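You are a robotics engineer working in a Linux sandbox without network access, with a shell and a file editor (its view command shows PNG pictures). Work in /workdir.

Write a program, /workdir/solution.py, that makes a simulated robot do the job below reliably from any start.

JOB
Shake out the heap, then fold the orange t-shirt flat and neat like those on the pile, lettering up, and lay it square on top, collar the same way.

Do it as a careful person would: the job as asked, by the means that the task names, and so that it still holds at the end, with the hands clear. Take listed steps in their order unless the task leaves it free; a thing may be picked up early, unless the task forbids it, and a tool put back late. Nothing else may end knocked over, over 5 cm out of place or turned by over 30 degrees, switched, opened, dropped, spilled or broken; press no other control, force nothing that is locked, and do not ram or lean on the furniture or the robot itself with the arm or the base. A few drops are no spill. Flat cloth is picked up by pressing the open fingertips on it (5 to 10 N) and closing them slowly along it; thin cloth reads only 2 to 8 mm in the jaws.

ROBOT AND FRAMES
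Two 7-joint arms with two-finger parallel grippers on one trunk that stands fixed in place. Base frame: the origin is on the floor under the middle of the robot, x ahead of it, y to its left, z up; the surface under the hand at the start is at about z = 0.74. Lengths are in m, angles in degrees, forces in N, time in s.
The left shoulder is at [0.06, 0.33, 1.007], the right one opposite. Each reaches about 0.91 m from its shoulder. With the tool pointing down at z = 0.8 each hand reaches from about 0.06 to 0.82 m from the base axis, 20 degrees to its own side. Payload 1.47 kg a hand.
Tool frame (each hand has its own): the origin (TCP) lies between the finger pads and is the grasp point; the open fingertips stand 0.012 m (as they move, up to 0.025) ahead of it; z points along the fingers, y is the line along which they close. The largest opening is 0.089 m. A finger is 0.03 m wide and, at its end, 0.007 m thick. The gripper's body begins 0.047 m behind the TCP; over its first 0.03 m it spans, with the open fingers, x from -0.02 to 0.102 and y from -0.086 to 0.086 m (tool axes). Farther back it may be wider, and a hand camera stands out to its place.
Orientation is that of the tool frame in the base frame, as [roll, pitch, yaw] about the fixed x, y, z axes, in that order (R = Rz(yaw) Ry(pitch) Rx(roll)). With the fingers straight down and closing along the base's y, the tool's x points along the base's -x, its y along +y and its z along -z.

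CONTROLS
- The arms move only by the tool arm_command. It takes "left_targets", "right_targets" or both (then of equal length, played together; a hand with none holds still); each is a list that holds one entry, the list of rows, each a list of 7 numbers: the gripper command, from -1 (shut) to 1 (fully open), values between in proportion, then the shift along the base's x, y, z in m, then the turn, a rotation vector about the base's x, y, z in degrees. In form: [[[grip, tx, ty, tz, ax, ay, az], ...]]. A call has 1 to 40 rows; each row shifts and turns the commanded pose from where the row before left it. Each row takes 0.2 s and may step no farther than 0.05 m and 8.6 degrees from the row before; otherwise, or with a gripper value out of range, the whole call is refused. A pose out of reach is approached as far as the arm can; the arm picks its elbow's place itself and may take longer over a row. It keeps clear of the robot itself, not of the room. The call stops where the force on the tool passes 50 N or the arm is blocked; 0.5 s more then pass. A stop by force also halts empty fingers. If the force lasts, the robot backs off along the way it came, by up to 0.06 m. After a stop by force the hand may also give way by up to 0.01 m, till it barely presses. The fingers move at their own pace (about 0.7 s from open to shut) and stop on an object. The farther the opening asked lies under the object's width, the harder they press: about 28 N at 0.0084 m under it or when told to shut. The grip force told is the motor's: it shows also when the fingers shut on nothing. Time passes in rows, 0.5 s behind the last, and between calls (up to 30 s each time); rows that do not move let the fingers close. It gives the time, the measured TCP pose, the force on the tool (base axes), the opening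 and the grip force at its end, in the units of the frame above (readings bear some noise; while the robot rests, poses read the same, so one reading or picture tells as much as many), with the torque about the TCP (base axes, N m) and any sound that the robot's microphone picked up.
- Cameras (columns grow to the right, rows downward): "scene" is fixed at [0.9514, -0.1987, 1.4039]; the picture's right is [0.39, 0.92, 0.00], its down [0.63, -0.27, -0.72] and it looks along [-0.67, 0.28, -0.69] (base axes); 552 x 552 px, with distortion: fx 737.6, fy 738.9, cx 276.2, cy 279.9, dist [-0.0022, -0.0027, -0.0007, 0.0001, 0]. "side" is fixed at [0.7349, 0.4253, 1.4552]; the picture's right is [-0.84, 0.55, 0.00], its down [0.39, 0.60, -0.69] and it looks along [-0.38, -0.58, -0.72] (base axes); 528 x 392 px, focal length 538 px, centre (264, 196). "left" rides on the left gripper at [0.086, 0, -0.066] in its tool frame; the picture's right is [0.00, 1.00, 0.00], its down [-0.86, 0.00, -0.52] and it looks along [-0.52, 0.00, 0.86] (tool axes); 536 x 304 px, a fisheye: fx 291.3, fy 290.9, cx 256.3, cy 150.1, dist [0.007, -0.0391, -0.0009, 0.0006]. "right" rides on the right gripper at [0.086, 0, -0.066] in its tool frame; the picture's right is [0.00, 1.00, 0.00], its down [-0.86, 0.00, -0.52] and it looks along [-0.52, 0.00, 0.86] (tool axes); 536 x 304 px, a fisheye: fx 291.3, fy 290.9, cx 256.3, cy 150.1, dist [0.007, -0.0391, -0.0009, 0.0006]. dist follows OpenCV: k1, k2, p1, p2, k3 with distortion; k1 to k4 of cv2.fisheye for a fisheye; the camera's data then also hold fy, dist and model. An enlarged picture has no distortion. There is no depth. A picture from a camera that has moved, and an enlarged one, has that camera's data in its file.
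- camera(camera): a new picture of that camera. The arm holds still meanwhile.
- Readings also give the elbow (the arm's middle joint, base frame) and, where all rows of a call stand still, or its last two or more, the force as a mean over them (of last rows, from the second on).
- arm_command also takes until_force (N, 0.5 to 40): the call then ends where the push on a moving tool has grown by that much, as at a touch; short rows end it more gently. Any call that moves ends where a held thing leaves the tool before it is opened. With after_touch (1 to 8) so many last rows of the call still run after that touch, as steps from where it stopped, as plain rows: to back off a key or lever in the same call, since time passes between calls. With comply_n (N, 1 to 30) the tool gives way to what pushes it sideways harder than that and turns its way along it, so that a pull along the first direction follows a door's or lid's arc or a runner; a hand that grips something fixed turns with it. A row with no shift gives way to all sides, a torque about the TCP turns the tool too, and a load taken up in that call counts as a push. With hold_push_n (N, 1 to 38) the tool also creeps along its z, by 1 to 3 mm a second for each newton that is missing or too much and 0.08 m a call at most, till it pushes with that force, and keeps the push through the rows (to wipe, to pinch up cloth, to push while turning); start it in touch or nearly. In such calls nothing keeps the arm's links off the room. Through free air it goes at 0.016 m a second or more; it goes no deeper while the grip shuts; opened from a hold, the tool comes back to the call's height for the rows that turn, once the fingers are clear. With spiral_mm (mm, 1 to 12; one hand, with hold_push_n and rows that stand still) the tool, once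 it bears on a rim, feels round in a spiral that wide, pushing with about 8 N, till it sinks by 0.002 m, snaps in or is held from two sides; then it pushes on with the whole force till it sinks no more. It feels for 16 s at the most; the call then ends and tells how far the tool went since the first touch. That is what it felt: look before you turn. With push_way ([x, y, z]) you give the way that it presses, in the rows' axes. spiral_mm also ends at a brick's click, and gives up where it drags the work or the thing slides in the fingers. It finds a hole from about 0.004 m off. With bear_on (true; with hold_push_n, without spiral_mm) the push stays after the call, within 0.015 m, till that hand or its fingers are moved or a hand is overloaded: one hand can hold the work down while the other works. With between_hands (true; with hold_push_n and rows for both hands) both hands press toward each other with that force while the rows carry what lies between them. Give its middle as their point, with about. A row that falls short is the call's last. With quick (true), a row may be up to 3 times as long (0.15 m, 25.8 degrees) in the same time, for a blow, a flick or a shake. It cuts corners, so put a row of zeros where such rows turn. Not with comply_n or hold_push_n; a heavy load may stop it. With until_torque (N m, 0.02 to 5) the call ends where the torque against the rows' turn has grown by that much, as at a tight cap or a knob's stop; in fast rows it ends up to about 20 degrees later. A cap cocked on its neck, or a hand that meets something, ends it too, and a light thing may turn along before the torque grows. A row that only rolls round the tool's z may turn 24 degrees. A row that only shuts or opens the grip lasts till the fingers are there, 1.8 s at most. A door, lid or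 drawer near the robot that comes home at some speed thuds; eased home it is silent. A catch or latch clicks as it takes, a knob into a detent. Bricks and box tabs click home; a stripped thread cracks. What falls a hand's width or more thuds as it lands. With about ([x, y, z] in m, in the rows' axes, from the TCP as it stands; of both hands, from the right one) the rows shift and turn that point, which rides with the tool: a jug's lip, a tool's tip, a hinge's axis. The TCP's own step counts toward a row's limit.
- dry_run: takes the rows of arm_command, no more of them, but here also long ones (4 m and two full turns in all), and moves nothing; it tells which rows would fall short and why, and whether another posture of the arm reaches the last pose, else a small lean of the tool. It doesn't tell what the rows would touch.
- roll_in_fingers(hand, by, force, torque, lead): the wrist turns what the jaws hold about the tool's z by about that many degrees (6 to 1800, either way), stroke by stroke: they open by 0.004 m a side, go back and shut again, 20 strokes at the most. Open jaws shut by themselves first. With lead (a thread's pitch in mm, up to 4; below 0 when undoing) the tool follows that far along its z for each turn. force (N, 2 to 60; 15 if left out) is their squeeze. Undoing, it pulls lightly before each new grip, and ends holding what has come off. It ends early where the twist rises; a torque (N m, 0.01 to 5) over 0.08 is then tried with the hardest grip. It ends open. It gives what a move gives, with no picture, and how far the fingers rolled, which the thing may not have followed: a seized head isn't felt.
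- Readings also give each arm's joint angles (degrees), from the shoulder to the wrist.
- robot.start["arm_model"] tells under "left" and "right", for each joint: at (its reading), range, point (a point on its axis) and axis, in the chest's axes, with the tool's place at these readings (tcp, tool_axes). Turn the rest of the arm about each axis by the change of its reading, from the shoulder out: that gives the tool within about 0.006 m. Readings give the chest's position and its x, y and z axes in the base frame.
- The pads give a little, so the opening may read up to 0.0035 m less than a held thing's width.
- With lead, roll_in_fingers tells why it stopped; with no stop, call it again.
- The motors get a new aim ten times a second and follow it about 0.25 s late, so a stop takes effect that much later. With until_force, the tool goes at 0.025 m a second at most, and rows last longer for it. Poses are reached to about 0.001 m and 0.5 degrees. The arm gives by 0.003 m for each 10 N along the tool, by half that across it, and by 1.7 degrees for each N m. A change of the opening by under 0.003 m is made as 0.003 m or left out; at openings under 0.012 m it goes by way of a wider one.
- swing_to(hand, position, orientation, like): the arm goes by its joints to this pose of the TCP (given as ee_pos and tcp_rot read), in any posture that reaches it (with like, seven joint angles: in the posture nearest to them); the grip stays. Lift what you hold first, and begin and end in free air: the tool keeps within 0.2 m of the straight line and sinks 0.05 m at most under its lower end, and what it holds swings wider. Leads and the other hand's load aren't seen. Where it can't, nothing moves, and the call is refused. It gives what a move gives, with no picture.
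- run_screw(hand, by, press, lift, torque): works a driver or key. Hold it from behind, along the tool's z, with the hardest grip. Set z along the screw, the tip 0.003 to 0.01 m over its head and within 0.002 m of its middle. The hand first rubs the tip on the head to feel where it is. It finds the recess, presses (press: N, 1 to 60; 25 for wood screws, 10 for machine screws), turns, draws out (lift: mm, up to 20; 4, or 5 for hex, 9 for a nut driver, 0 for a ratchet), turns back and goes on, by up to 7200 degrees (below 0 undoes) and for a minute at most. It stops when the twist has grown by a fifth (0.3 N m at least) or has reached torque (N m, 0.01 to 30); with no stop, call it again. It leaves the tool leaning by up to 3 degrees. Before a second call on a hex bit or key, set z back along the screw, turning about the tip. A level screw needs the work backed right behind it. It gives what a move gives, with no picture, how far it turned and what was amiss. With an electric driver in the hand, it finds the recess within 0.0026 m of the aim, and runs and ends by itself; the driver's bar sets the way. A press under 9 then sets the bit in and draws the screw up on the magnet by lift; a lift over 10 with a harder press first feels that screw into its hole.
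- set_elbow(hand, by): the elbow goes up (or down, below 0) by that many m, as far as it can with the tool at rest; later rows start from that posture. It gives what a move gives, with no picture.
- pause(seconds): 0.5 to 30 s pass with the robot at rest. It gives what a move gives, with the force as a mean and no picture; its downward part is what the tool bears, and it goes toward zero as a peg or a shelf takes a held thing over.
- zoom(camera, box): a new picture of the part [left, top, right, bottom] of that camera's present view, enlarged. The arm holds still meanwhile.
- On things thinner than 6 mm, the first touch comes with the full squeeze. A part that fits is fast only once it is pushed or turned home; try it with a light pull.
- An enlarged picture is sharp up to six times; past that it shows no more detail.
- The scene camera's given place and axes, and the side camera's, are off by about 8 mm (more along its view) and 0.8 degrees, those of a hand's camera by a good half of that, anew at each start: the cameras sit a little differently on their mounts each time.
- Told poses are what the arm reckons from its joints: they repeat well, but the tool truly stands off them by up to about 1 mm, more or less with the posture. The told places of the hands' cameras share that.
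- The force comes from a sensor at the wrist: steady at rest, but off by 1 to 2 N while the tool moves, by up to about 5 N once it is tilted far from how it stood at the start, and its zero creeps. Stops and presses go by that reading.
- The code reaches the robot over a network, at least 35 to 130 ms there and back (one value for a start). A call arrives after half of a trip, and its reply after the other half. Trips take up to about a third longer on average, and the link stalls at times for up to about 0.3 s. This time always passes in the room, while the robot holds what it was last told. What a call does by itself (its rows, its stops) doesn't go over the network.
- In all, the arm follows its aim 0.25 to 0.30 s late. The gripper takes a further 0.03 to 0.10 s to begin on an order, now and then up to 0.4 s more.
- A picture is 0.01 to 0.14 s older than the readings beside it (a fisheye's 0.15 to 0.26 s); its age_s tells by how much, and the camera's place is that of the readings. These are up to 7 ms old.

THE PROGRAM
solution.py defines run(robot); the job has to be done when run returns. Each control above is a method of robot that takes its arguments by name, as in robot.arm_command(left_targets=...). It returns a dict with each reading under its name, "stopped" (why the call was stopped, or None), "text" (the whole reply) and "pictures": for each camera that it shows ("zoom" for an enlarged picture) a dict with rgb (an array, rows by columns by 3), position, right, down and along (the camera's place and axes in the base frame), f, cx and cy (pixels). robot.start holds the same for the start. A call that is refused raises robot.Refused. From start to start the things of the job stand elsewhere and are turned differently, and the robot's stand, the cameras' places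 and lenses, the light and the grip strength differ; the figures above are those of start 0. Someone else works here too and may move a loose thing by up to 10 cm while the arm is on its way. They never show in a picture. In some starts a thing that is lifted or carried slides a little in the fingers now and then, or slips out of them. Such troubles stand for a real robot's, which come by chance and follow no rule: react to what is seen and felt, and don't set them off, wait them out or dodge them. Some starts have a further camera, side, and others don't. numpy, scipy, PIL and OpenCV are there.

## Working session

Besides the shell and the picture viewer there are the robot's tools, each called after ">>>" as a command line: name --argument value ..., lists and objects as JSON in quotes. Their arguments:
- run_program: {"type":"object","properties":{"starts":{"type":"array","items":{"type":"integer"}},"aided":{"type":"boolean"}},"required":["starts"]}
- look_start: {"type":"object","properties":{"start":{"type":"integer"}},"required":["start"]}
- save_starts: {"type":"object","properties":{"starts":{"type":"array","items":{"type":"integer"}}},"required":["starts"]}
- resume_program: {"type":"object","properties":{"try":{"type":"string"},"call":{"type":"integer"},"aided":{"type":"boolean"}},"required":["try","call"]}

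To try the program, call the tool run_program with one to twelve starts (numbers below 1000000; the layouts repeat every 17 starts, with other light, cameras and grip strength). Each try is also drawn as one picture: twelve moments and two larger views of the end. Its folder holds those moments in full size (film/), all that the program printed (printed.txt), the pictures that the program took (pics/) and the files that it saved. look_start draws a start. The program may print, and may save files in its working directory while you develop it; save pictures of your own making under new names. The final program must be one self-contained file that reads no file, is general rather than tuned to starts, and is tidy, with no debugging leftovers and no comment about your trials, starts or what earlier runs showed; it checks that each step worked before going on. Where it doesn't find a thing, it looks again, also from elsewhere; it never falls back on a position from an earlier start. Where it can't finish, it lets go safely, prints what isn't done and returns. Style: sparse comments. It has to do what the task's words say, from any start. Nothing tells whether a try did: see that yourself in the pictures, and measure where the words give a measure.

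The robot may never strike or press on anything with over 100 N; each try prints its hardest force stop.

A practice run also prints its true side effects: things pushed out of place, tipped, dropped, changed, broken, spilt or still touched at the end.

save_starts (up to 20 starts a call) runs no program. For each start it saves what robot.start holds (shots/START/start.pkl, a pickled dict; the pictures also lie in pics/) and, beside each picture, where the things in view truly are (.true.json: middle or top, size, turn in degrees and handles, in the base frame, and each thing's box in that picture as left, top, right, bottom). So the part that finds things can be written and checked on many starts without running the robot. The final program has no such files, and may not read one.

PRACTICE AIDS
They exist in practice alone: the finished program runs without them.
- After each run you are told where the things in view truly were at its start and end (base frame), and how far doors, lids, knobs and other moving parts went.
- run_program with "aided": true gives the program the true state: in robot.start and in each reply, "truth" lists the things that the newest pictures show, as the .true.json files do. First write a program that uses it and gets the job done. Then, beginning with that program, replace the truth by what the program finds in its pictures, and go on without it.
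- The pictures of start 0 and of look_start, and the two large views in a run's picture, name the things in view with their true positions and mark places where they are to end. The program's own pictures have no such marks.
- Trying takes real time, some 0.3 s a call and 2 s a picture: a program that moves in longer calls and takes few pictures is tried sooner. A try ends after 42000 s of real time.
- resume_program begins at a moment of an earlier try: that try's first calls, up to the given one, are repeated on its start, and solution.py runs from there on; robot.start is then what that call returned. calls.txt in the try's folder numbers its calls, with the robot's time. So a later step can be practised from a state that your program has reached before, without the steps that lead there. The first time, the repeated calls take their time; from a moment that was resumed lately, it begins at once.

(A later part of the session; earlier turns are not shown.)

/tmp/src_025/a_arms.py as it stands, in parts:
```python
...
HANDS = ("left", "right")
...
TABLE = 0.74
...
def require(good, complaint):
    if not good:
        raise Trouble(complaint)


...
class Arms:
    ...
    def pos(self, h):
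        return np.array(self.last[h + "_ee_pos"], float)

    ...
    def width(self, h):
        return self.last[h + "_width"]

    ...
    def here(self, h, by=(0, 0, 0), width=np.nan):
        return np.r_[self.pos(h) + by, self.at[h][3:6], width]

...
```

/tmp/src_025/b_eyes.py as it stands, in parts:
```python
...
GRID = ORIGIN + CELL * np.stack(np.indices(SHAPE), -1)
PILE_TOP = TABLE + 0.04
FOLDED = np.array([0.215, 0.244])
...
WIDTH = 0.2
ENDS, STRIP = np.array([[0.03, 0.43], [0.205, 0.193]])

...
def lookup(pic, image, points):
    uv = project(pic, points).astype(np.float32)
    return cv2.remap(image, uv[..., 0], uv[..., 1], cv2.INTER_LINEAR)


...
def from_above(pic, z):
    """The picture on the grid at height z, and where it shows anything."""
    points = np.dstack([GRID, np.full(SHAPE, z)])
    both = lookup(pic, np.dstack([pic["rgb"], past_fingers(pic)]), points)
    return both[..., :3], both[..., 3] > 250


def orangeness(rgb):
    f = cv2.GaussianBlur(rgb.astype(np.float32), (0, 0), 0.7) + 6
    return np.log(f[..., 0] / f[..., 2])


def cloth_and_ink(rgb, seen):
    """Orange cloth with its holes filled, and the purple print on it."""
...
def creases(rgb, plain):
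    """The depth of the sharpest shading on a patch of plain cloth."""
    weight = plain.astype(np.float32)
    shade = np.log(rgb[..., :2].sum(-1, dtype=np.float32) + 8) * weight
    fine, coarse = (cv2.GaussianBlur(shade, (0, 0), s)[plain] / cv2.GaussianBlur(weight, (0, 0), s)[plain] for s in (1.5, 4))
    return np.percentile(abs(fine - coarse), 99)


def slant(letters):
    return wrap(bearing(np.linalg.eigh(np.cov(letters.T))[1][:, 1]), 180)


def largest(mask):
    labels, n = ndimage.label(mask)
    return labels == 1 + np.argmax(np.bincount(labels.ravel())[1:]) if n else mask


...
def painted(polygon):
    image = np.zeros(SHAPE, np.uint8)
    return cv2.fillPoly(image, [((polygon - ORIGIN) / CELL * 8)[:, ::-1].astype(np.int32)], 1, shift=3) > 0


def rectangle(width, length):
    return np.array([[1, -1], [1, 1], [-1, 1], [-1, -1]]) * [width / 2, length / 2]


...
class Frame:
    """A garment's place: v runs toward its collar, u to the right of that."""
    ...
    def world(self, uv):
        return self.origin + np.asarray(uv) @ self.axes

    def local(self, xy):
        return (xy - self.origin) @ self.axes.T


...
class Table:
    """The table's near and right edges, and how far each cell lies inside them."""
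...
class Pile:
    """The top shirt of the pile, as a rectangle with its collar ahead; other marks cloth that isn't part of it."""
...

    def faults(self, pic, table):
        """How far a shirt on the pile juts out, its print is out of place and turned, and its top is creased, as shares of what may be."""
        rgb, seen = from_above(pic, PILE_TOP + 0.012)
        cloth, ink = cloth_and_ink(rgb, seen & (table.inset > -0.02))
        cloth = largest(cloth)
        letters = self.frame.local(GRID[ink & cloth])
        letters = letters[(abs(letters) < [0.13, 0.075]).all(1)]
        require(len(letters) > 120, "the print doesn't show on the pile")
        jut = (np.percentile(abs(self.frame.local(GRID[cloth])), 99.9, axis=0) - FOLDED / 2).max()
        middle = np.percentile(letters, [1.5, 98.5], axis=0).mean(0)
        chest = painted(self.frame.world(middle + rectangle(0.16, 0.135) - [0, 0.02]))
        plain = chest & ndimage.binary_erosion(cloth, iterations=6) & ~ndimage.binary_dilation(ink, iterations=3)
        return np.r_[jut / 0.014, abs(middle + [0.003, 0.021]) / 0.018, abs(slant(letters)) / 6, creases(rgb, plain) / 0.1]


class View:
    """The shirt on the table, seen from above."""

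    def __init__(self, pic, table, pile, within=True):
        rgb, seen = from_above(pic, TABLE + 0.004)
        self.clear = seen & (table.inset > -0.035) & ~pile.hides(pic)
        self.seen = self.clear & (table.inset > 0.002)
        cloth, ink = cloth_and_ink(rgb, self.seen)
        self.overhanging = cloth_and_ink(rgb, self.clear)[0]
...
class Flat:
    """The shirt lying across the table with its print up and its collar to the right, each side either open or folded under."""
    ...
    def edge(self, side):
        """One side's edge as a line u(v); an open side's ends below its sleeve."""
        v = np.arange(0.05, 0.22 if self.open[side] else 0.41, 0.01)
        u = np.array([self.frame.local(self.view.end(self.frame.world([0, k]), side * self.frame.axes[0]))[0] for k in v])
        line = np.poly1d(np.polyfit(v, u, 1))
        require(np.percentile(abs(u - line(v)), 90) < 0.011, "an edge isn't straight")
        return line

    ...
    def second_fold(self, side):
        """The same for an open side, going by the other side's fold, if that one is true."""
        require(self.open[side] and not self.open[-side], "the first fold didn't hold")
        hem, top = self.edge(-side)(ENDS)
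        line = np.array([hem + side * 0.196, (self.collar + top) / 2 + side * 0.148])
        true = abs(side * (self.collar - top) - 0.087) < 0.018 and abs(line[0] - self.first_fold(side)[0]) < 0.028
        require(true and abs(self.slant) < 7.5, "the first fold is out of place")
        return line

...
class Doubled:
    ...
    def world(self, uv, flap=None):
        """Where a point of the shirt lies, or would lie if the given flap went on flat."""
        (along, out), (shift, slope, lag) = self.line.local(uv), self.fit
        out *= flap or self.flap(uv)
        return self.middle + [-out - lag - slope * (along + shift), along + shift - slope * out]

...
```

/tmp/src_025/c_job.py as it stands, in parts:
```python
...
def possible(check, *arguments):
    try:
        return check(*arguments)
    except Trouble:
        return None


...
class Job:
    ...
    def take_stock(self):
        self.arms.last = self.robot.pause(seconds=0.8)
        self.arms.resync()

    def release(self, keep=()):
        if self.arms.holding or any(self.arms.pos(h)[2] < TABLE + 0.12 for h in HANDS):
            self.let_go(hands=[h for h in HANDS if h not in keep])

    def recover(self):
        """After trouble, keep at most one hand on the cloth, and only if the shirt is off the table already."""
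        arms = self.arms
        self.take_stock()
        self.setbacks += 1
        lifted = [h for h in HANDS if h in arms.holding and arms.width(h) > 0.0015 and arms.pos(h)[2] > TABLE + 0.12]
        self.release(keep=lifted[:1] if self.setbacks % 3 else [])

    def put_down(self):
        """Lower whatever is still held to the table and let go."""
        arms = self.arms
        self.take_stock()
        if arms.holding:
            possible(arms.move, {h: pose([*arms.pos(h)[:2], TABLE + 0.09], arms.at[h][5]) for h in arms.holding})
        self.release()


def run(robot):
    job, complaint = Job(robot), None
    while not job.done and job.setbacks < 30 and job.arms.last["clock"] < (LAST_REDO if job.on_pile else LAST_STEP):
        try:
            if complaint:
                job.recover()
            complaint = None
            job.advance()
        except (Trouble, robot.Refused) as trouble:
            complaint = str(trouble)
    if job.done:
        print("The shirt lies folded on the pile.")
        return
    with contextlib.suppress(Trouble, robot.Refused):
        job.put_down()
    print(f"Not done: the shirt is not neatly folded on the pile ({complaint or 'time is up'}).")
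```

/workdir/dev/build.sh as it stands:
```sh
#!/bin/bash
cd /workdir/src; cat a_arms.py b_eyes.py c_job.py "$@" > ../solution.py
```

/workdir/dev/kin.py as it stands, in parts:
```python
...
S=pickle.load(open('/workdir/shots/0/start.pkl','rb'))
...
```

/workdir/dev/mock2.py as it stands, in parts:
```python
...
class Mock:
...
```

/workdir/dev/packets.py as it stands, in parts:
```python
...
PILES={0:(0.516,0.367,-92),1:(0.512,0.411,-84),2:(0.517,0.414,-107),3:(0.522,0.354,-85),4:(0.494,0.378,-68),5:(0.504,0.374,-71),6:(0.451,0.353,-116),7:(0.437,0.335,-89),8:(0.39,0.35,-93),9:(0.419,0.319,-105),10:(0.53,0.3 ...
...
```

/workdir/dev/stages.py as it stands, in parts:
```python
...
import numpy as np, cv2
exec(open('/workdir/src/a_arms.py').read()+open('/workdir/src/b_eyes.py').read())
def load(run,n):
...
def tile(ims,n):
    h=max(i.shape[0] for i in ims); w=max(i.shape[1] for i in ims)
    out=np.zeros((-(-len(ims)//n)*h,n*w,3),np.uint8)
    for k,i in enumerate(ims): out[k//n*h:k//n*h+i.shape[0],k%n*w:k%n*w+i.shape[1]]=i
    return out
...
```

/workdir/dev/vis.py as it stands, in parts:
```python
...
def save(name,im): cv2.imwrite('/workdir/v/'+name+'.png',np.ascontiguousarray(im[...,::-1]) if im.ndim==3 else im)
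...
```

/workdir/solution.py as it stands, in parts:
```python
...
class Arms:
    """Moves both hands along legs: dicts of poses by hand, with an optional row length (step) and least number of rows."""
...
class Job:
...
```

View /workdir/v/t.png

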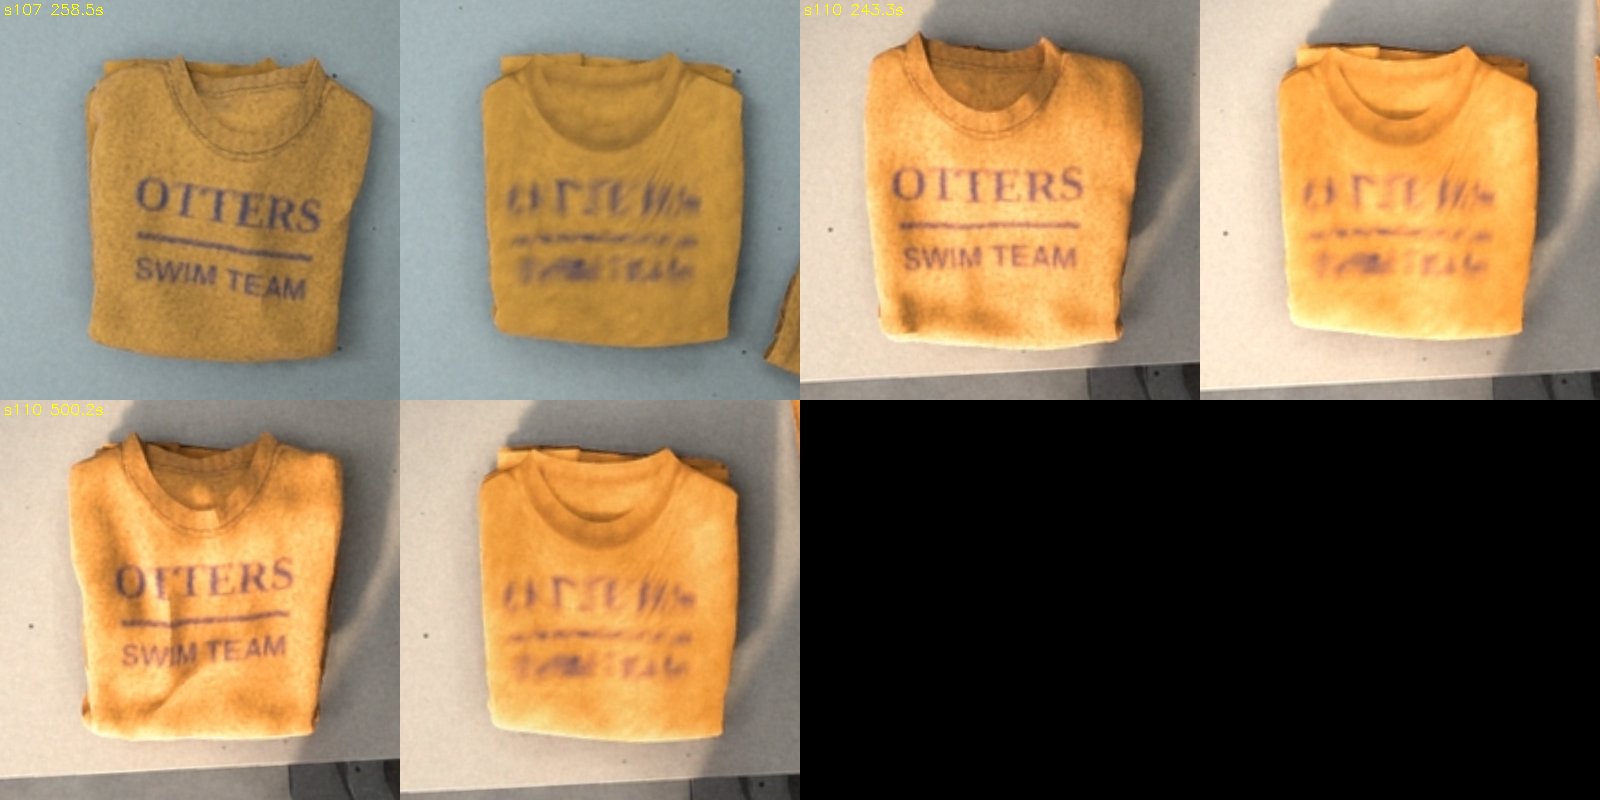

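```bash
cd /workdir; cat > dev/widths.py <<'E'
"""strip widths against packet widths"""
import sys,glob,re; sys.path.insert(0,'/workdir/dev'); sys.path.insert(0,'/workdir')
import numpy as np, cv2, vis, solution as S
from packets import PILES
from stages import load
def mask(p,fr,z,hu,hv,res=0.001):
    V,U=np.meshgrid(np.arange(hv,-hv,-res),np.arange(-hu,hu,res),indexing='ij')
    im=S.lookup(p,p['rgb'],np.dstack([fr.world(np.dstack([U,V])),U*0+z]))
    o=S.orangeness(im); return im,S.largest(S.ndimage.binary_opening(S.ndimage.binary_fill_holes(o>np.percentile(o,10)+0.55),iterations=4)),U,V
rows=[];ims=[]
def handle(n,Z,T):
    x,y,a=PILES[int(n)%17]; fr=S.Frame([x,y],a+90); table=S.Table(Z[1])
    for i in range(4,len(Z)):
        if Z[i]['position'][1]>0.25 and Z[i-1]['position'][1]>0.25 and T[i]-T[i-1]>12:
            pile=S.Pile(Z[i-1],table,~S.painted(fr.world(S.rectangle(0.25,0.28))))
            flat=S.Flat(S.View(Z[i-2],table,pile)); r,l=flat.edge(1),flat.edge(-1)
            f=S.possible(flat.middle)
            if f is None: continue
            im,m,U,V=mask(Z[i-2],f,0.745,0.14,0.27); sw=[np.ptp(U[m&(abs(V-v)<0.003)]) for v in (-0.2,-0.1,0,0.1,0.15,0.18)]
            im2,m,U,V=mask(Z[i],fr,0.792,0.14,0.16); w=np.ptp(U[m]); pw=[np.ptp(U[m&(abs(V-v)<0.003)]) for v in (-0.095,0,0.07)]
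            rows.append(np.r_[int(n),1000*(r-l)(S.ENDS),1000*np.array(sw),1000*np.array(pw),1000*w,1000*pile.width,1000*pile.length]); o=np.vstack([im2,im]); cv2.putText(o,f's{n} {1000*w:.0f}',(3,14),0,0.5,(255,255,0),1); ims.append((w,o))
for d in sorted(glob.glob('/workdir/runs/025_start*')):
    T=[float(t[1]) for t in (l.split() for l in open(d+'/calls.txt') if l[0].isdigit()) if t[3]=='zoom']
    handle(d.split('start')[1],[vis.load(f[:-5]) for f in sorted(glob.glob(d+'/pics/*_zoom.json'))],T)
for d in sorted(glob.glob('/workdir/runs/022_start*')):
    n=d.split('start')[1]; calls,dump,pics,log=load('022',n)
    P=[x for x in pics if calls[x[0]-1][0]=='zoom']; handle(n,[x[1] for x in P],[calls[x[0]-1][2]['clock'] for x in P])
R=np.array(sorted(rows,key=lambda r:r[12])); np.set_printoptions(linewidth=200,suppress=True)
print('start | fit hem top | strip v=-.2 -.1 0 .1 .15 .18 | packet back mid front | max | pile'); print(np.round(R).astype(int)); print(np.round(R.mean(0))); print(np.round(R.std(0),1)); print(np.round(np.corrcoef(R.T)[12],2))
ims.sort(key=lambda t:t[0]); vis.save('t',vis.tile([o for w,o in ims[:2]+ims[-5:]],7))
E
python3 dev/widths.py
```

```text
Traceback (most recent call last):
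  File "/workdir/dev/widths.py", line 27, in <module>
    P=[x for x in pics if calls[x[0]-1][0]=='zoom']; handle(n,[x[1] for x in P],[calls[x[0]-1][2]['clock'] for x in P])
                                                                                 ~~~~~~~~~~~~~~~~^^^^^^^^^
KeyError: 'clock'
```

View /workdir/v/t.png

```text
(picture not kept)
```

```bash
cd /workdir; sed -i "s/calls\[x\[0\]-1\]\[2\]\['clock'\]/max(c[2].get('clock',0) for c in calls[:x[0]])/" dev/widths.py; python3 dev/widths.py
```

```text
start | fit hem top | strip v=-.2 -.1 0 .1 .15 .18 | packet back mid front | max | pile
[[108 209 182 214 197 188 186 188 190 185 198 201 204 212 236]
 [ 51 214 178 213 201 191 181 188 188 196 201 202 204 210 237]
 [103 208 181 209 198 185 184 190 192 184 205 202 207 207 232]
 [ 53 220 183 217 208 191 186 192 194 190 203 201 207 212 238]
 [102 207 192 204 202 193 192 196 198 191 203 207 209 206 234]
 [ 62 208 186 209 201 189 186 197 196 189 207 204 209 211 235]
 [104 210 192 205 202 194 191 196 199 191 203 210 210 209 234]
 [107 205 190 206 198 192 190 194 196 193 207 212 214 210 234]
 [109 196 193 200 192 188 191 197 199 189 203 213 214 207 232]
 [ 67 200 199 198 196 196 195 196 197 192 209 210 214 212 236]
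 [ 69 199 178 201 191 180 180 186 190 184 200 213 214 208 231]
 [ 54 200 193 202 196 190 191 195 199 191 206 214 215 207 232]
 [110 197 178 200 190 177 180 187 189 183 199 215 216 211 230]
 [ 57 202 193 205 199 188 192 197 198 188 205 216 216 208 232]
 [110 205 190 204 200 190 190 194 199 187 193 217 217 211 229]
 [111 195 195 190 194 191 191 196 197 194 206 212 217 210 233]
 [ 64 190 195 186 191 189 190 194 197 193 214 217 218 213 236]
 [101 196 186 202 192 184 187 193 194 183 204 218 220 212 235]
 [110 209 186 214 201 184 189 195 196 189 208 219 220 211 229]
 [ 55 215 180 213 203 190 183 188 188 192 209 221 221 210 234]
 [100 207 195 204 200 196 193 196 198 194 204 216 222 212 235]
 [105 219 194 217 209 202 195 195 194 200 219 213 222 207 234]
 [107 206 200 204 203 198 197 201 202 197 212 228 228 210 234]
 [ 56 205 198 208 199 199 196 201 201 199 214 225 229 205 230]
 [106 206 195 209 200 194 195 198 199 198 223 227 232 205 231]
 [ 58 211 198 213 204 199 198 200 202 198 220 230 233 212 236]]
[ 86. 205. 190. 206. 199. 191. 190. 194. 196. 191. 207. 214. 217. 210. 233.]
[23.9  7.1  6.8  7.4  4.9  5.7  5.1  4.1  4.1  4.9  6.8  8.   7.8  2.2  2.4]
[ 0.04 -0.08  0.59 -0.03  0.12  0.43  0.63  0.58  0.53  0.55  0.71  0.96  1.   -0.15 -0.29]
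```

View /workdir/v/t.png

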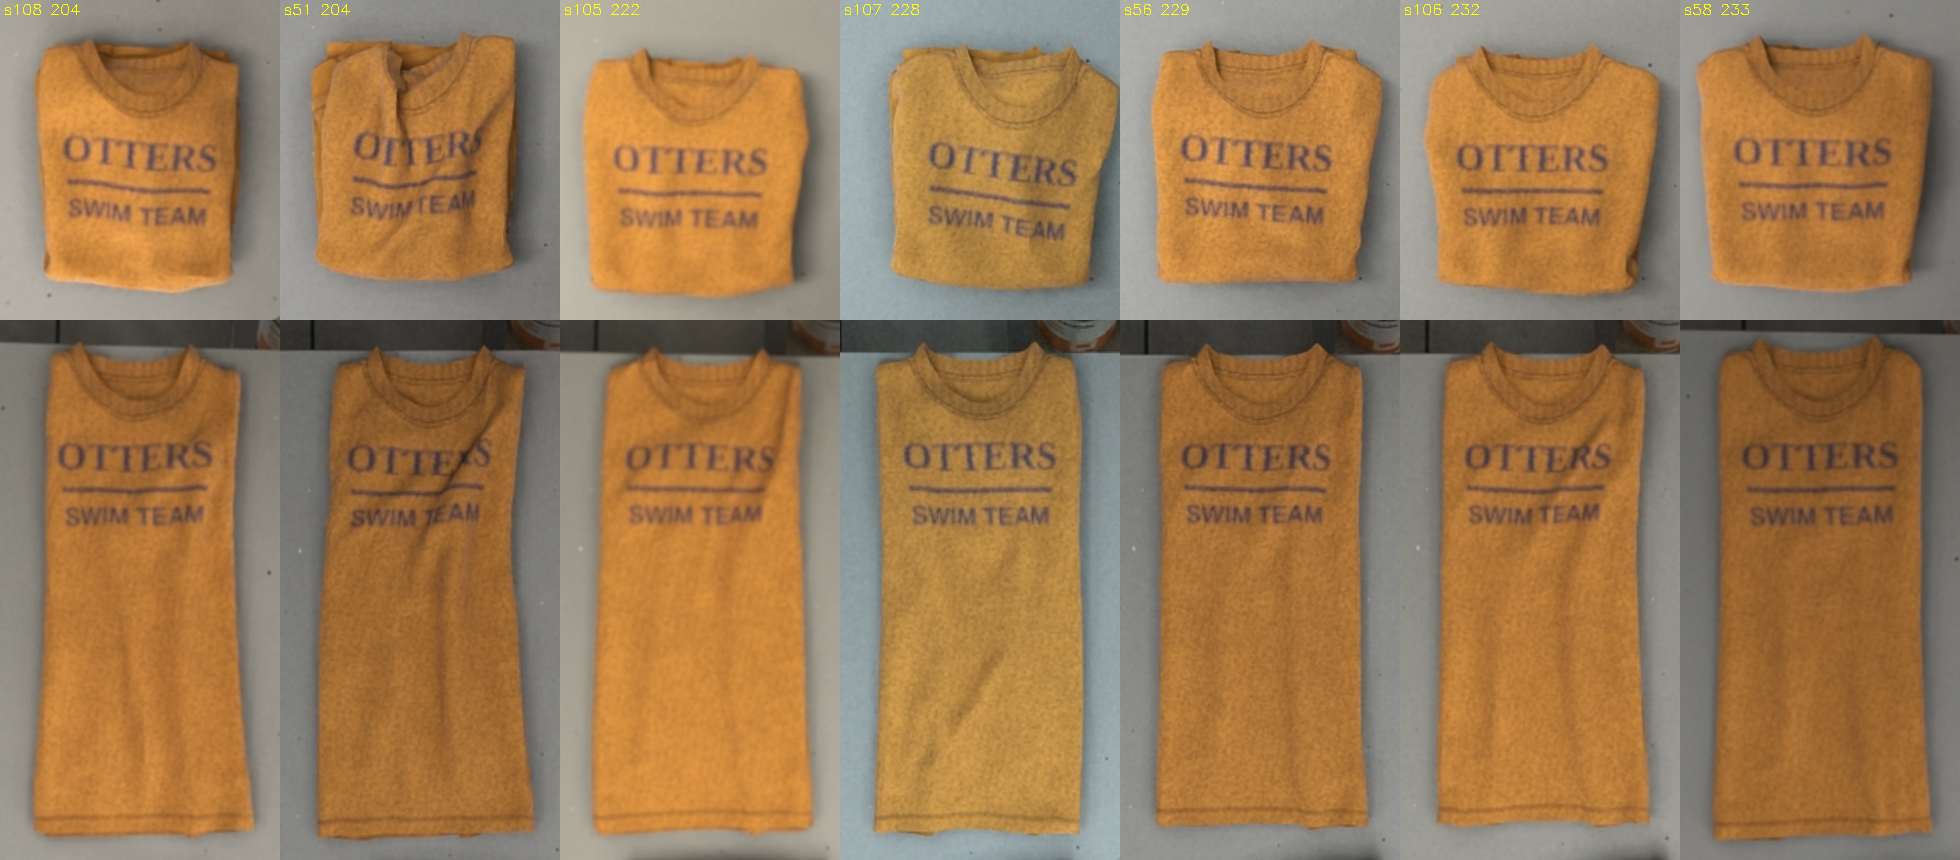

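```bash
cd /workdir; python3 - <<'E'
p='src/b_eyes.py'; s=open(p).read()
old=s[s.index("    def faults(self, pic, table):"):s.index("class View:")]
new='''    def faults(self, pic, table):
        """How far a shirt on the pile juts out and is too wide, its print is out of place and turned, and its top is creased, as shares of what may be."""
        rgb, seen = from_above(pic, PILE_TOP + 0.012)
        cloth, ink = cloth_and_ink(rgb, seen & (table.inset > -0.02))
        cloth = largest(cloth)
        letters = self.frame.local(GRID[ink & cloth])
        letters = letters[(abs(letters) < [0.13, 0.075]).all(1)]
        require(len(letters) > 120, "the print doesn't show on the pile")
        beyond = np.percentile(self.frame.local(GRID[cloth]), [0.05, 99.95], axis=0) * [[-1], [1]] - FOLDED / 2
        middle = np.percentile(letters, [1.5, 98.5], axis=0).mean(0)
        chest = painted(self.frame.world(middle + rectangle(0.16, 0.135) - [0, 0.02]))
        plain = chest & ndimage.binary_erosion(cloth, iterations=6) & ~ndimage.binary_dilation(ink, iterations=3)
        return np.r_[beyond.max() / 0.014, beyond[:, 0].sum() / 0.012, abs(middle + [0.003, 0.021]) / 0.018, abs(slant(letters)) / 6, creases(rgb, plain) / 0.1]


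'''
s=s.replace(old,new).replace("(self.collar + top) / 2 + side * 0.148","(self.collar + top) / 2 + side * 0.145")
open(p,'w').write(s)
E
dev/build.sh; cat > /tmp/f.py <<'E'
import sys,glob; sys.path.insert(0,'/workdir/dev'); sys.path.insert(0,'/workdir')
import numpy as np, vis, solution as S
from packets import PILES
from stages import load
np.set_printoptions(linewidth=200,suppress=True)
def handle(n,Z,T):
    x,y,a=PILES[int(n)%17]; fr=S.Frame([x,y],a+90); table=S.Table(Z[1])
    for i in range(4,len(Z)):
        if Z[i]['position'][1]>0.25 and Z[i-1]['position'][1]>0.25 and T[i]-T[i-1]>12:
            pile=S.Pile(Z[i-1],table,~S.painted(fr.world(S.rectangle(0.25,0.28))))
            own=S.possible(pile.faults,Z[i-1],table)
            print('%4s %4.0f'%(n,T[i]),np.round(pile.faults(Z[i],table),2),'bare pile creases',None if own is None else round(own[-1],2))
for d in sorted(glob.glob('/workdir/runs/025_start*')):
    T=[float(t[1]) for t in (l.split() for l in open(d+'/calls.txt') if l[0].isdigit()) if t[3]=='zoom']
    handle(d.split('start')[1],[vis.load(f[:-5]) for f in sorted(glob.glob(d+'/pics/*_zoom.json'))],T)
for d in sorted(glob.glob('/workdir/runs/022_start*')):
    n=d.split('start')[1]; calls,dump,pics,log=load('022',n)
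    P=[x for x in pics if calls[x[0]-1][0]=='zoom']; handle(n,[x[1] for x in P],[max(c[2].get('clock',0) for c in calls[:x[0]]) for x in P])
E
python3 /tmp/f.py
```

```text
 100  209 [0.39 0.03 0.04 0.1  0.37 0.49] bare pile creases None
 101  237 [0.89 0.4  0.46 0.18 0.23 0.52] bare pile creases None
 102  239 [ 0.24 -0.58  0.01  0.28  0.48  0.45] bare pile creases None
 103  267 [ 0.38 -0.67  0.41  0.05  0.51  0.87] bare pile creases None
 104  217 [ 0.35 -0.48  0.13  0.15  0.9   0.62] bare pile creases None
 105  210 [0.32 0.58 0.18 0.25 0.47 0.48] bare pile creases None
 106  260 [0.64 1.39 0.47 0.09 0.23 0.53] bare pile creases None
 107  258 [1.26 0.95 0.76 0.52 0.94 0.56] bare pile creases None
 107  496 [ 0.   -0.1   0.04  0.22  0.75  0.52] bare pile creases None
 108  162 [ 0.74 -0.99  0.13  0.13  0.66  0.58] bare pile creases None
 109  369 [ 0.23 -0.21  0.14  0.16  0.28  0.55] bare pile creases None
 110  243 [0.45 0.37 0.82 0.06 0.42 1.11] bare pile creases None
 110  500 [0.3  0.19 0.04 0.12 0.92 1.52] bare pile creases None
 110  704 [ 0.26 -0.01  0.64  0.17  0.01  1.03] bare pile creases None
 111  207 [0.68 0.14 0.12 0.02 0.59 0.46] bare pile creases None
  51  219 [ 0.01 -0.97  0.03  0.34  2.14  1.16] bare pile creases None
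  53  215 [ 0.79 -0.56  0.66  0.25  0.15  0.54] bare pile creases None
  54  239 [0.01 0.   0.09 0.58 0.5  0.6 ] bare pile creases None
  55  245 [0.45 0.44 0.94 0.63 0.28 0.55] bare pile creases None
  56  260 [0.8  1.02 0.2  0.17 0.75 0.48] bare pile creases None
  57  232 [0.56 0.01 0.56 0.08 0.35 0.47] bare pile creases None
  58  280 [0.89 1.42 0.17 0.17 0.26 0.45] bare pile creases None
  61  233 [0.65 0.21 0.63 0.02 0.71 1.41] bare pile creases None
  62  200 [ 0.24 -0.5   0.33  0.28  0.41  0.76] bare pile creases None
  64  159 [0.66 0.37 0.14 0.11 0.27 0.56] bare pile creases None
  67  266 [ 0.55 -0.1   0.14  0.15  0.07  0.47] bare pile creases None
  69  265 [ 0.56 -0.18  0.07  0.31  0.2   0.4 ] bare pile creases None
```

```bash
cd /workdir; python3 - <<'E'
p='src/b_eyes.py'; s=open(p).read()
s=s.replace("[0.205, 0.193]","[0.205, 0.19]")
open(p,'w').write(s)
p='src/c_job.py'; s=open(p).read()
old=s[s.index("    def recover(self):"):s.index("def run(robot):")]
new='''    def put_down(self):
        """Lower whatever is still held to the table and let go."""
        arms = self.arms
        self.take_stock()
        if arms.holding:
            possible(arms.move, {h: arms.here(h, [0, 0, min(0, TABLE + 0.1 - arms.pos(h)[2])]) for h in arms.holding})
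        self.release()

    def recover(self):
        """After trouble, keep one hand on the cloth if the shirt is off the table already; every third time, start afresh."""
        arms = self.arms
        self.setbacks += 1
        if self.setbacks % 3 == 0:
            return self.put_down()
        self.take_stock()
        lifted = [h for h in HANDS if h in arms.holding and arms.width(h) > 0.0015 and arms.pos(h)[2] > TABLE + 0.12]
        self.release(keep=lifted[:1])


'''
s=s.replace(old,new)
open(p,'w').write(s)
E
diff /tmp/src_025/c_job.py src/c_job.py; diff /tmp/src_025/b_eyes.py src/b_eyes.py; cat src/y_mock.py; sed -n 1,200p dev/mock2.py
```

```text
410,417d409
<     def recover(self):
<         """After trouble, keep at most one hand on the cloth, and only if the shirt is off the table already."""
<         arms = self.arms
<         self.take_stock()
<         self.setbacks += 1
<         lifted = [h for h in HANDS if h in arms.holding and arms.width(h) > 0.0015 and arms.pos(h)[2] > TABLE + 0.12]
<         self.release(keep=lifted[:1] if self.setbacks % 3 else [])
< 
423c415
<             possible(arms.move, {h: pose([*arms.pos(h)[:2], TABLE + 0.09], arms.at[h][5]) for h in arms.holding})
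---
>             possible(arms.move, {h: arms.here(h, [0, 0, min(0, TABLE + 0.1 - arms.pos(h)[2])]) for h in arms.holding})
424a417,426
> 
>     def recover(self):
>         """After trouble, keep one hand on the cloth if the shirt is off the table already; every third time, start afresh."""
>         arms = self.arms
>         self.setbacks += 1
>         if self.setbacks % 3 == 0:
>             return self.put_down()
>         self.take_stock()
>         lifted = [h for h in HANDS if h in arms.holding and arms.width(h) > 0.0015 and arms.pos(h)[2] > TABLE + 0.12]
>         self.release(keep=lifted[:1])
14c14
< ENDS, STRIP = np.array([[0.03, 0.43], [0.205, 0.193]])
---
> ENDS, STRIP = np.array([[0.03, 0.43], [0.205, 0.19]])
201c201
<         """How far a shirt on the pile juts out, its print is out of place and turned, and its top is creased, as shares of what may be."""
---
>         """How far a shirt on the pile juts out and is too wide, its print is out of place and turned, and its top is creased, as shares of what may be."""
208c208
<         jut = (np.percentile(abs(self.frame.local(GRID[cloth])), 99.9, axis=0) - FOLDED / 2).max()
---
>         beyond = np.percentile(self.frame.local(GRID[cloth]), [0.05, 99.95], axis=0) * [[-1], [1]] - FOLDED / 2
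212c212
<         return np.r_[jut / 0.014, abs(middle + [0.003, 0.021]) / 0.018, abs(slant(letters)) / 6, creases(rgb, plain) / 0.1]
---
>         return np.r_[beyond.max() / 0.014, beyond[:, 0].sum() / 0.012, abs(middle + [0.003, 0.021]) / 0.018, abs(slant(letters)) / 6, creases(rgb, plain) / 0.1]
307c307
<         line = np.array([hem + side * 0.196, (self.collar + top) / 2 + side * 0.148])
---
>         line = np.array([hem + side * 0.196, (self.collar + top) / 2 + side * 0.145])


def fake(polys, ink=None):
    v = View.__new__(View)
    v.seen = np.ones(SHAPE, bool)
    v.cloth = np.any([painted(p) for p in polys], 0)
    v.ink = painted(ink) & ((np.indices(SHAPE)[0] % 4) == 0) if ink is not None else ~v.seen
    v.points, v.clear, v.overhanging = GRID[v.cloth], v.seen, v.cloth
    v.area = len(v.points) * CELL ** 2
    return v


def fake_flat(job, x, collar, lo=-1, hi=1, up=True):
    f = Frame([x, job.centre - 0.24 * collar], 90 * collar + 3)
    o = OUTLINE.copy()
    o[:, 0] = np.clip(o[:, 0] * collar, lo, hi) * collar
    return fake([f.world(o)], f.world(rectangle(0.143, 0.07) + LETTERING) if up else None)


def mock_run(robot):
    job = Job(robot)
    Pile.stands = lambda *a: True
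    job.begin()
    Arms.width = lambda self, h: 0.006
    Pile.faults = lambda *a: np.zeros(4)
    up = _N // 2 % 2 == 0
    look = job.look_at
    empty = fake([rectangle(0.01, 0.01) + 0.5])
    if os.environ.get("ONLY"):
        views = [fake_flat(job, 0.545, -1, -0.099, 0.099), empty]
        job.folds = 2
        job.survey = lambda *a: (look(0), views.pop(0))[1]
        job.advance()
        return
    view = job.survey()
    job.pick_up(view)
    tip = Job.tip
    move = Arms.move
    Arms.move = lambda self, *legs, **o: move(self, *[{h: leg[h] - [0, SIDE[h] * (0.025 if abs(leg["left"][1] - leg["right"][1]) > 0.5 else 0.02), 0, 0, 0, 0, 0] for h in HANDS} for leg in legs]) if "until_force" in o else move(self, *legs, **o)

    def diagonal(collar, other):
        look(0)
        first = SLEEVE * [-1, 1] if other is None else HEM * [-1, 1]
        other = SLEEVE if other is None else other
        line = Frame((first + other) / 2, bearing(other - first) + 90)
        middle = np.array([0.74, max(job.centre, job.table.right + 0.27)])
        p, ink = line.local(densely(OUTLINE)), line.local(rectangle(0.15, 0.07) + LETTERING)
        to = lambda p, s: middle + np.c_[-np.maximum(s * p[:, 1], 0) + 0.01, collar * p[:, 0] * 0.95]
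        return fake([to(p, 1), to(p, -1)], to(ink, 1) if up else None)
    passes = [[(1, SLEEVE)], [(1, NECK)], [(1, None)], []][_N % 4] + [(-1, NECK if _N % 5 == 0 else SLEEVE)]
    for k, state in enumerate(passes):
        Job.hang_length = lambda self, h, it=iter([0.58] if k else [0.36, 0.46, 0.58] if up else [0.4, 0.58]): next(it)
        Job.tip = lambda self, view, way: (np.array([0.62, 0.03]), bearing(way))
        hold = job.untangle()
        Job.tip = tip
        job.survey = lambda: diagonal(*state)
        job.lay_doubled(hold)
    t = 1 if job.arms.pos("left")[0] < 0.55 else -1
    x = 0.38 + 0.14 if t > 0 else 0.71 - 0.14
    views = [fake_flat(job, x, -1), fake_flat(job, 0.545, -1, *((-1, 0.09) if t > 0 else (-0.09, 1))), fake_flat(job, 0.545, -1, -0.099, 0.099), empty]
    job.survey = lambda *a: (look(0), views.pop(0))[1]
    for _ in range(3):
        job.advance()
    say("done", job.done)


_run = mock_run
LIMIT = 900
"""Kinematic stand-in: checks row limits, reach, elbow room and joint speeds."""
import pickle, sys, json, glob, os, numpy as np
sys.path.insert(0,'/workdir/dev')
from kin import *; import vis
class Refused(Exception): pass
class Mock:
    Refused=Refused
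    def __init__(s,n):
        s.n=n; s.start=pickle.load(open(f'/workdir/shots/{n}/start.pkl','rb'))
        s.q={h:np.radians(s.start[h+'_joint angles']) for h in K}; s.w={h:0.089 for h in K}; s.t=0
    def reply(s,notes=()):
        r={'stopped':None,'clock':s.t,'text':'\n'.join(notes),'pictures':{}}
        for h in K:
            x,R,P,A=K[h].fk(s.q[h])
            r.update({h+'_ee_pos':x.round(4).tolist(),h+'_tcp_rot':Rot.from_matrix(R).as_euler('xyz',degrees=True).tolist(),h+'_width':s.w[h],h+'_wrist_force':[0,0,0],h+'_joint angles':np.degrees(s.q[h]).tolist()})
        return r
    def arm_command(s,quick=False,**k):
        notes=[]; R_={h:np.array(k[h+'_targets'][0]) for h in K if h+'_targets' in k}; st={h:K[h].fk(s.q[h])[:2] for h in R_}; m=3 if quick else 1
        n=len(next(iter(R_.values()))); assert n<=40; worst={}
        for i in range(n):
            for h in R_:
                r=R_[h][i]; p,R=st[h]; q0=s.q[h]
                assert abs(r[0])<=1 and np.linalg.norm(r[1:4])<=0.05*m and np.linalg.norm(r[4:])<=8.6*m,(h,i,r)
                for j in range(4):
                    p=p+r[1:4]/4; R=Rot.from_rotvec(r[4:]/4,degrees=True).as_matrix()@R
                    s.q[h],e=K[h].ik(p,R,s.q[h])
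                st[h]=p,R; s.w[h]=max(0.004,(r[0]+1)*0.0445)
                if abs(s.q[h]-q0)[:4].max()>np.radians(24) or abs(s.q[h]-q0).max()>np.radians(36): worst[h+'f']=f'{h} row {i} fast joint {np.degrees(s.q[h]-q0).round()}'
                if e>2e-3: worst[h+'s']=f'{h} row {i} short {e:.3f} at {p.round(2)}'
                if (np.minimum(s.q[h]-K[h].rng[:,0],K[h].rng[:,1]-s.q[h])<0.02).any(): worst[h+'l']=f'{h} row {i} at limit {np.degrees(s.q[h]).round()}'
            x,R,P,A=K['right'].fk(s.q['right']); hs=P[3]-0.12*A[3]
            if s.t>3 and (hs[1]<-0.42 or s.q['right'][1]<np.radians(21) or np.linalg.norm(P[3,:2]-[-0.09,0])<0.085): worst['h']=f'ELBOW row {i} {hs.round(2)} {P[3].round(2)} {np.degrees(s.q["right"]).round()}'
        s.t+=0.2*n+0.6
        return s.reply(worst.values())
    def swing_to(s,hand,position,orientation,like):
        s.q[hand],e=K[hand].ik(np.array(position),Rot.from_euler('xyz',orientation,degrees=True).as_matrix(),np.radians(like)); s.t+=1.5
        return s.reply()
    def pause(s,seconds): s.t+=seconds; return s.reply()
    def camera(s,camera): return {'pictures':{camera:s.start['pictures'][camera]}}
    def zoom(s,camera,box):
        if K['left'].fk(s.q['left'])[0][1]>0.1: return {'pictures':{'zoom':s.start['pictures']['left']}}
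        return {'pictures':{'zoom':pickle.load(open('/workdir/dev/mockpics.pkl','rb'))['B' if s.n in (6,7,8,9,11,14) else 'A']}}
if __name__=='__main__':
    os.environ['N']=sys.argv[1]; sys.path.insert(0,'/workdir'); import solution,time
    t=time.time(); solution.run(Mock(int(sys.argv[1]))); print('cpu',time.time()-t)
```

```bash
cd /workdir; cat > /tmp/inject.py <<'E'
import sys,os,io,contextlib; sys.path.insert(0,'/workdir/dev'); sys.path.insert(0,'/workdir')
n=int(sys.argv[1]); os.environ['N']=str(n)
import copy, numpy as np
from mock2 import Mock
import solution as S
S.say=lambda *a:None
jobs=[]; init=S.Job.__init__
def keep(self,r): init(self,r); jobs.append(self)
S.Job.__init__=keep
move=S.Arms.move; busy=[0]; out=[]
class M(Mock):
    def arm_command(s,**k):
        r=Mock.arm_command(s,**k); job=jobs[0]
        if not busy[0] and job.arms.holding:
            busy[0]=1; a=job.arms; saved=copy.deepcopy((s.q,s.w,s.t,a.at,a.holding,job.setbacks)); last=a.last
            job.setbacks=2; z=[round(r[h+'_ee_pos'][2],2) for h in S.HANDS]; s.low=[]
            try: job.recover(); res='ok' if not a.holding and min(a.pos(h)[2] for h in S.HANDS)>0.85 else 'HELD/LOW'
            except S.Trouble as t: res='trouble '+str(t)
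            out.append((res,s.low[0] if s.low else 0))
            s.q,s.w,s.t,a.at,a.holding,job.setbacks=saved; a.last=last; busy[0]=0
        return r
lg=S.Job.let_go
def let_go(self,*a,**k):
    if busy[0]: self.robot.r.low.append(round(max(self.arms.pos(h)[2] for h in self.arms.holding),3))
    return lg(self,*a,**k)
S.Job.let_go=let_go
S.run(M(n))
from collections import Counter
print(n,Counter(r for r,z in out),'highest release',max(z for r,z in out))
E
dev/build.sh z_dev.py y_mock.py; for n in 1 4 8 9; do OMP_NUM_THREADS=1 python3 /tmp/inject.py $n & (( n==4 )) && wait; done; wait; dev/mocks.sh | grep -E '^==|TROUBLE|Error' | cut -c1-80; grep -h '^done' /tmp/m?.txt /tmp/m1?.txt | sort | uniq -c
```

```text
1 Counter({'ok': 30}) highest release 0.84
4 Counter({'ok': 30}) highest release 0.84
9 Counter({'ok': 30}) highest release 0.84
8 Counter({'ok': 30}) highest release 0.84
== 0 4 swings [91 t=155.4] zoom left [] cpu 8.41883659362793
== 1 5 swings [92 t=156.3] zoom left [] cpu 9.308634042739868
== 2 4 swings [85 t=142.0] zoom left [] cpu 8.464152097702026
== 3 2 swings [70 t=112.4] zoom left [] cpu 7.439310789108276
== 4 5 swings [92 t=156.7] zoom left [] cpu 9.899845123291016
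== 5 4 swings [91 t=154.2] zoom left [] cpu 8.44106125831604
== 6 8 swings [85 t=146.6] zoom left [] cpu 9.038423299789429
== 7 2 swings [70 t=111.8] zoom left [] cpu 7.59026837348938
== 8 6 swings [93 t=157.4] zoom left [] cpu 9.756249189376831
== 9 4 swings [91 t=153.4] zoom left [] cpu 9.260908365249634
== 10 1 swings [82 t=137.5] zoom left [] cpu 7.626121997833252
== 11 2 swings [70 t=112.2] zoom left [] cpu 7.871519088745117
== 12 5 swings [88 t=154.7] zoom left [] cpu 9.284364223480225
== 13 5 swings [88 t=153.7] zoom left [] cpu 9.01642107963562
== 14 7 swings [84 t=144.3] zoom left [] cpu 9.187791347503662
== 15 3 swings [71 t=114.1] zoom left [] cpu 7.668313026428223
== 16 5 swings [92 t=156.3] zoom left [] cpu 10.045101165771484
     17 done True
```

```bash
cd /workdir; dev/build.sh; rm -rf /tmp/src_026; cp -r src /tmp/src_026; cp solution.py dev/solution_026.py; python3 -c "import solution"; grep -n -i -E "truth|open\(|pickle|debug|say\(" solution.py; diff dev/solution_025.py solution.py | grep -c '^[<>]'
```

```text
30
```

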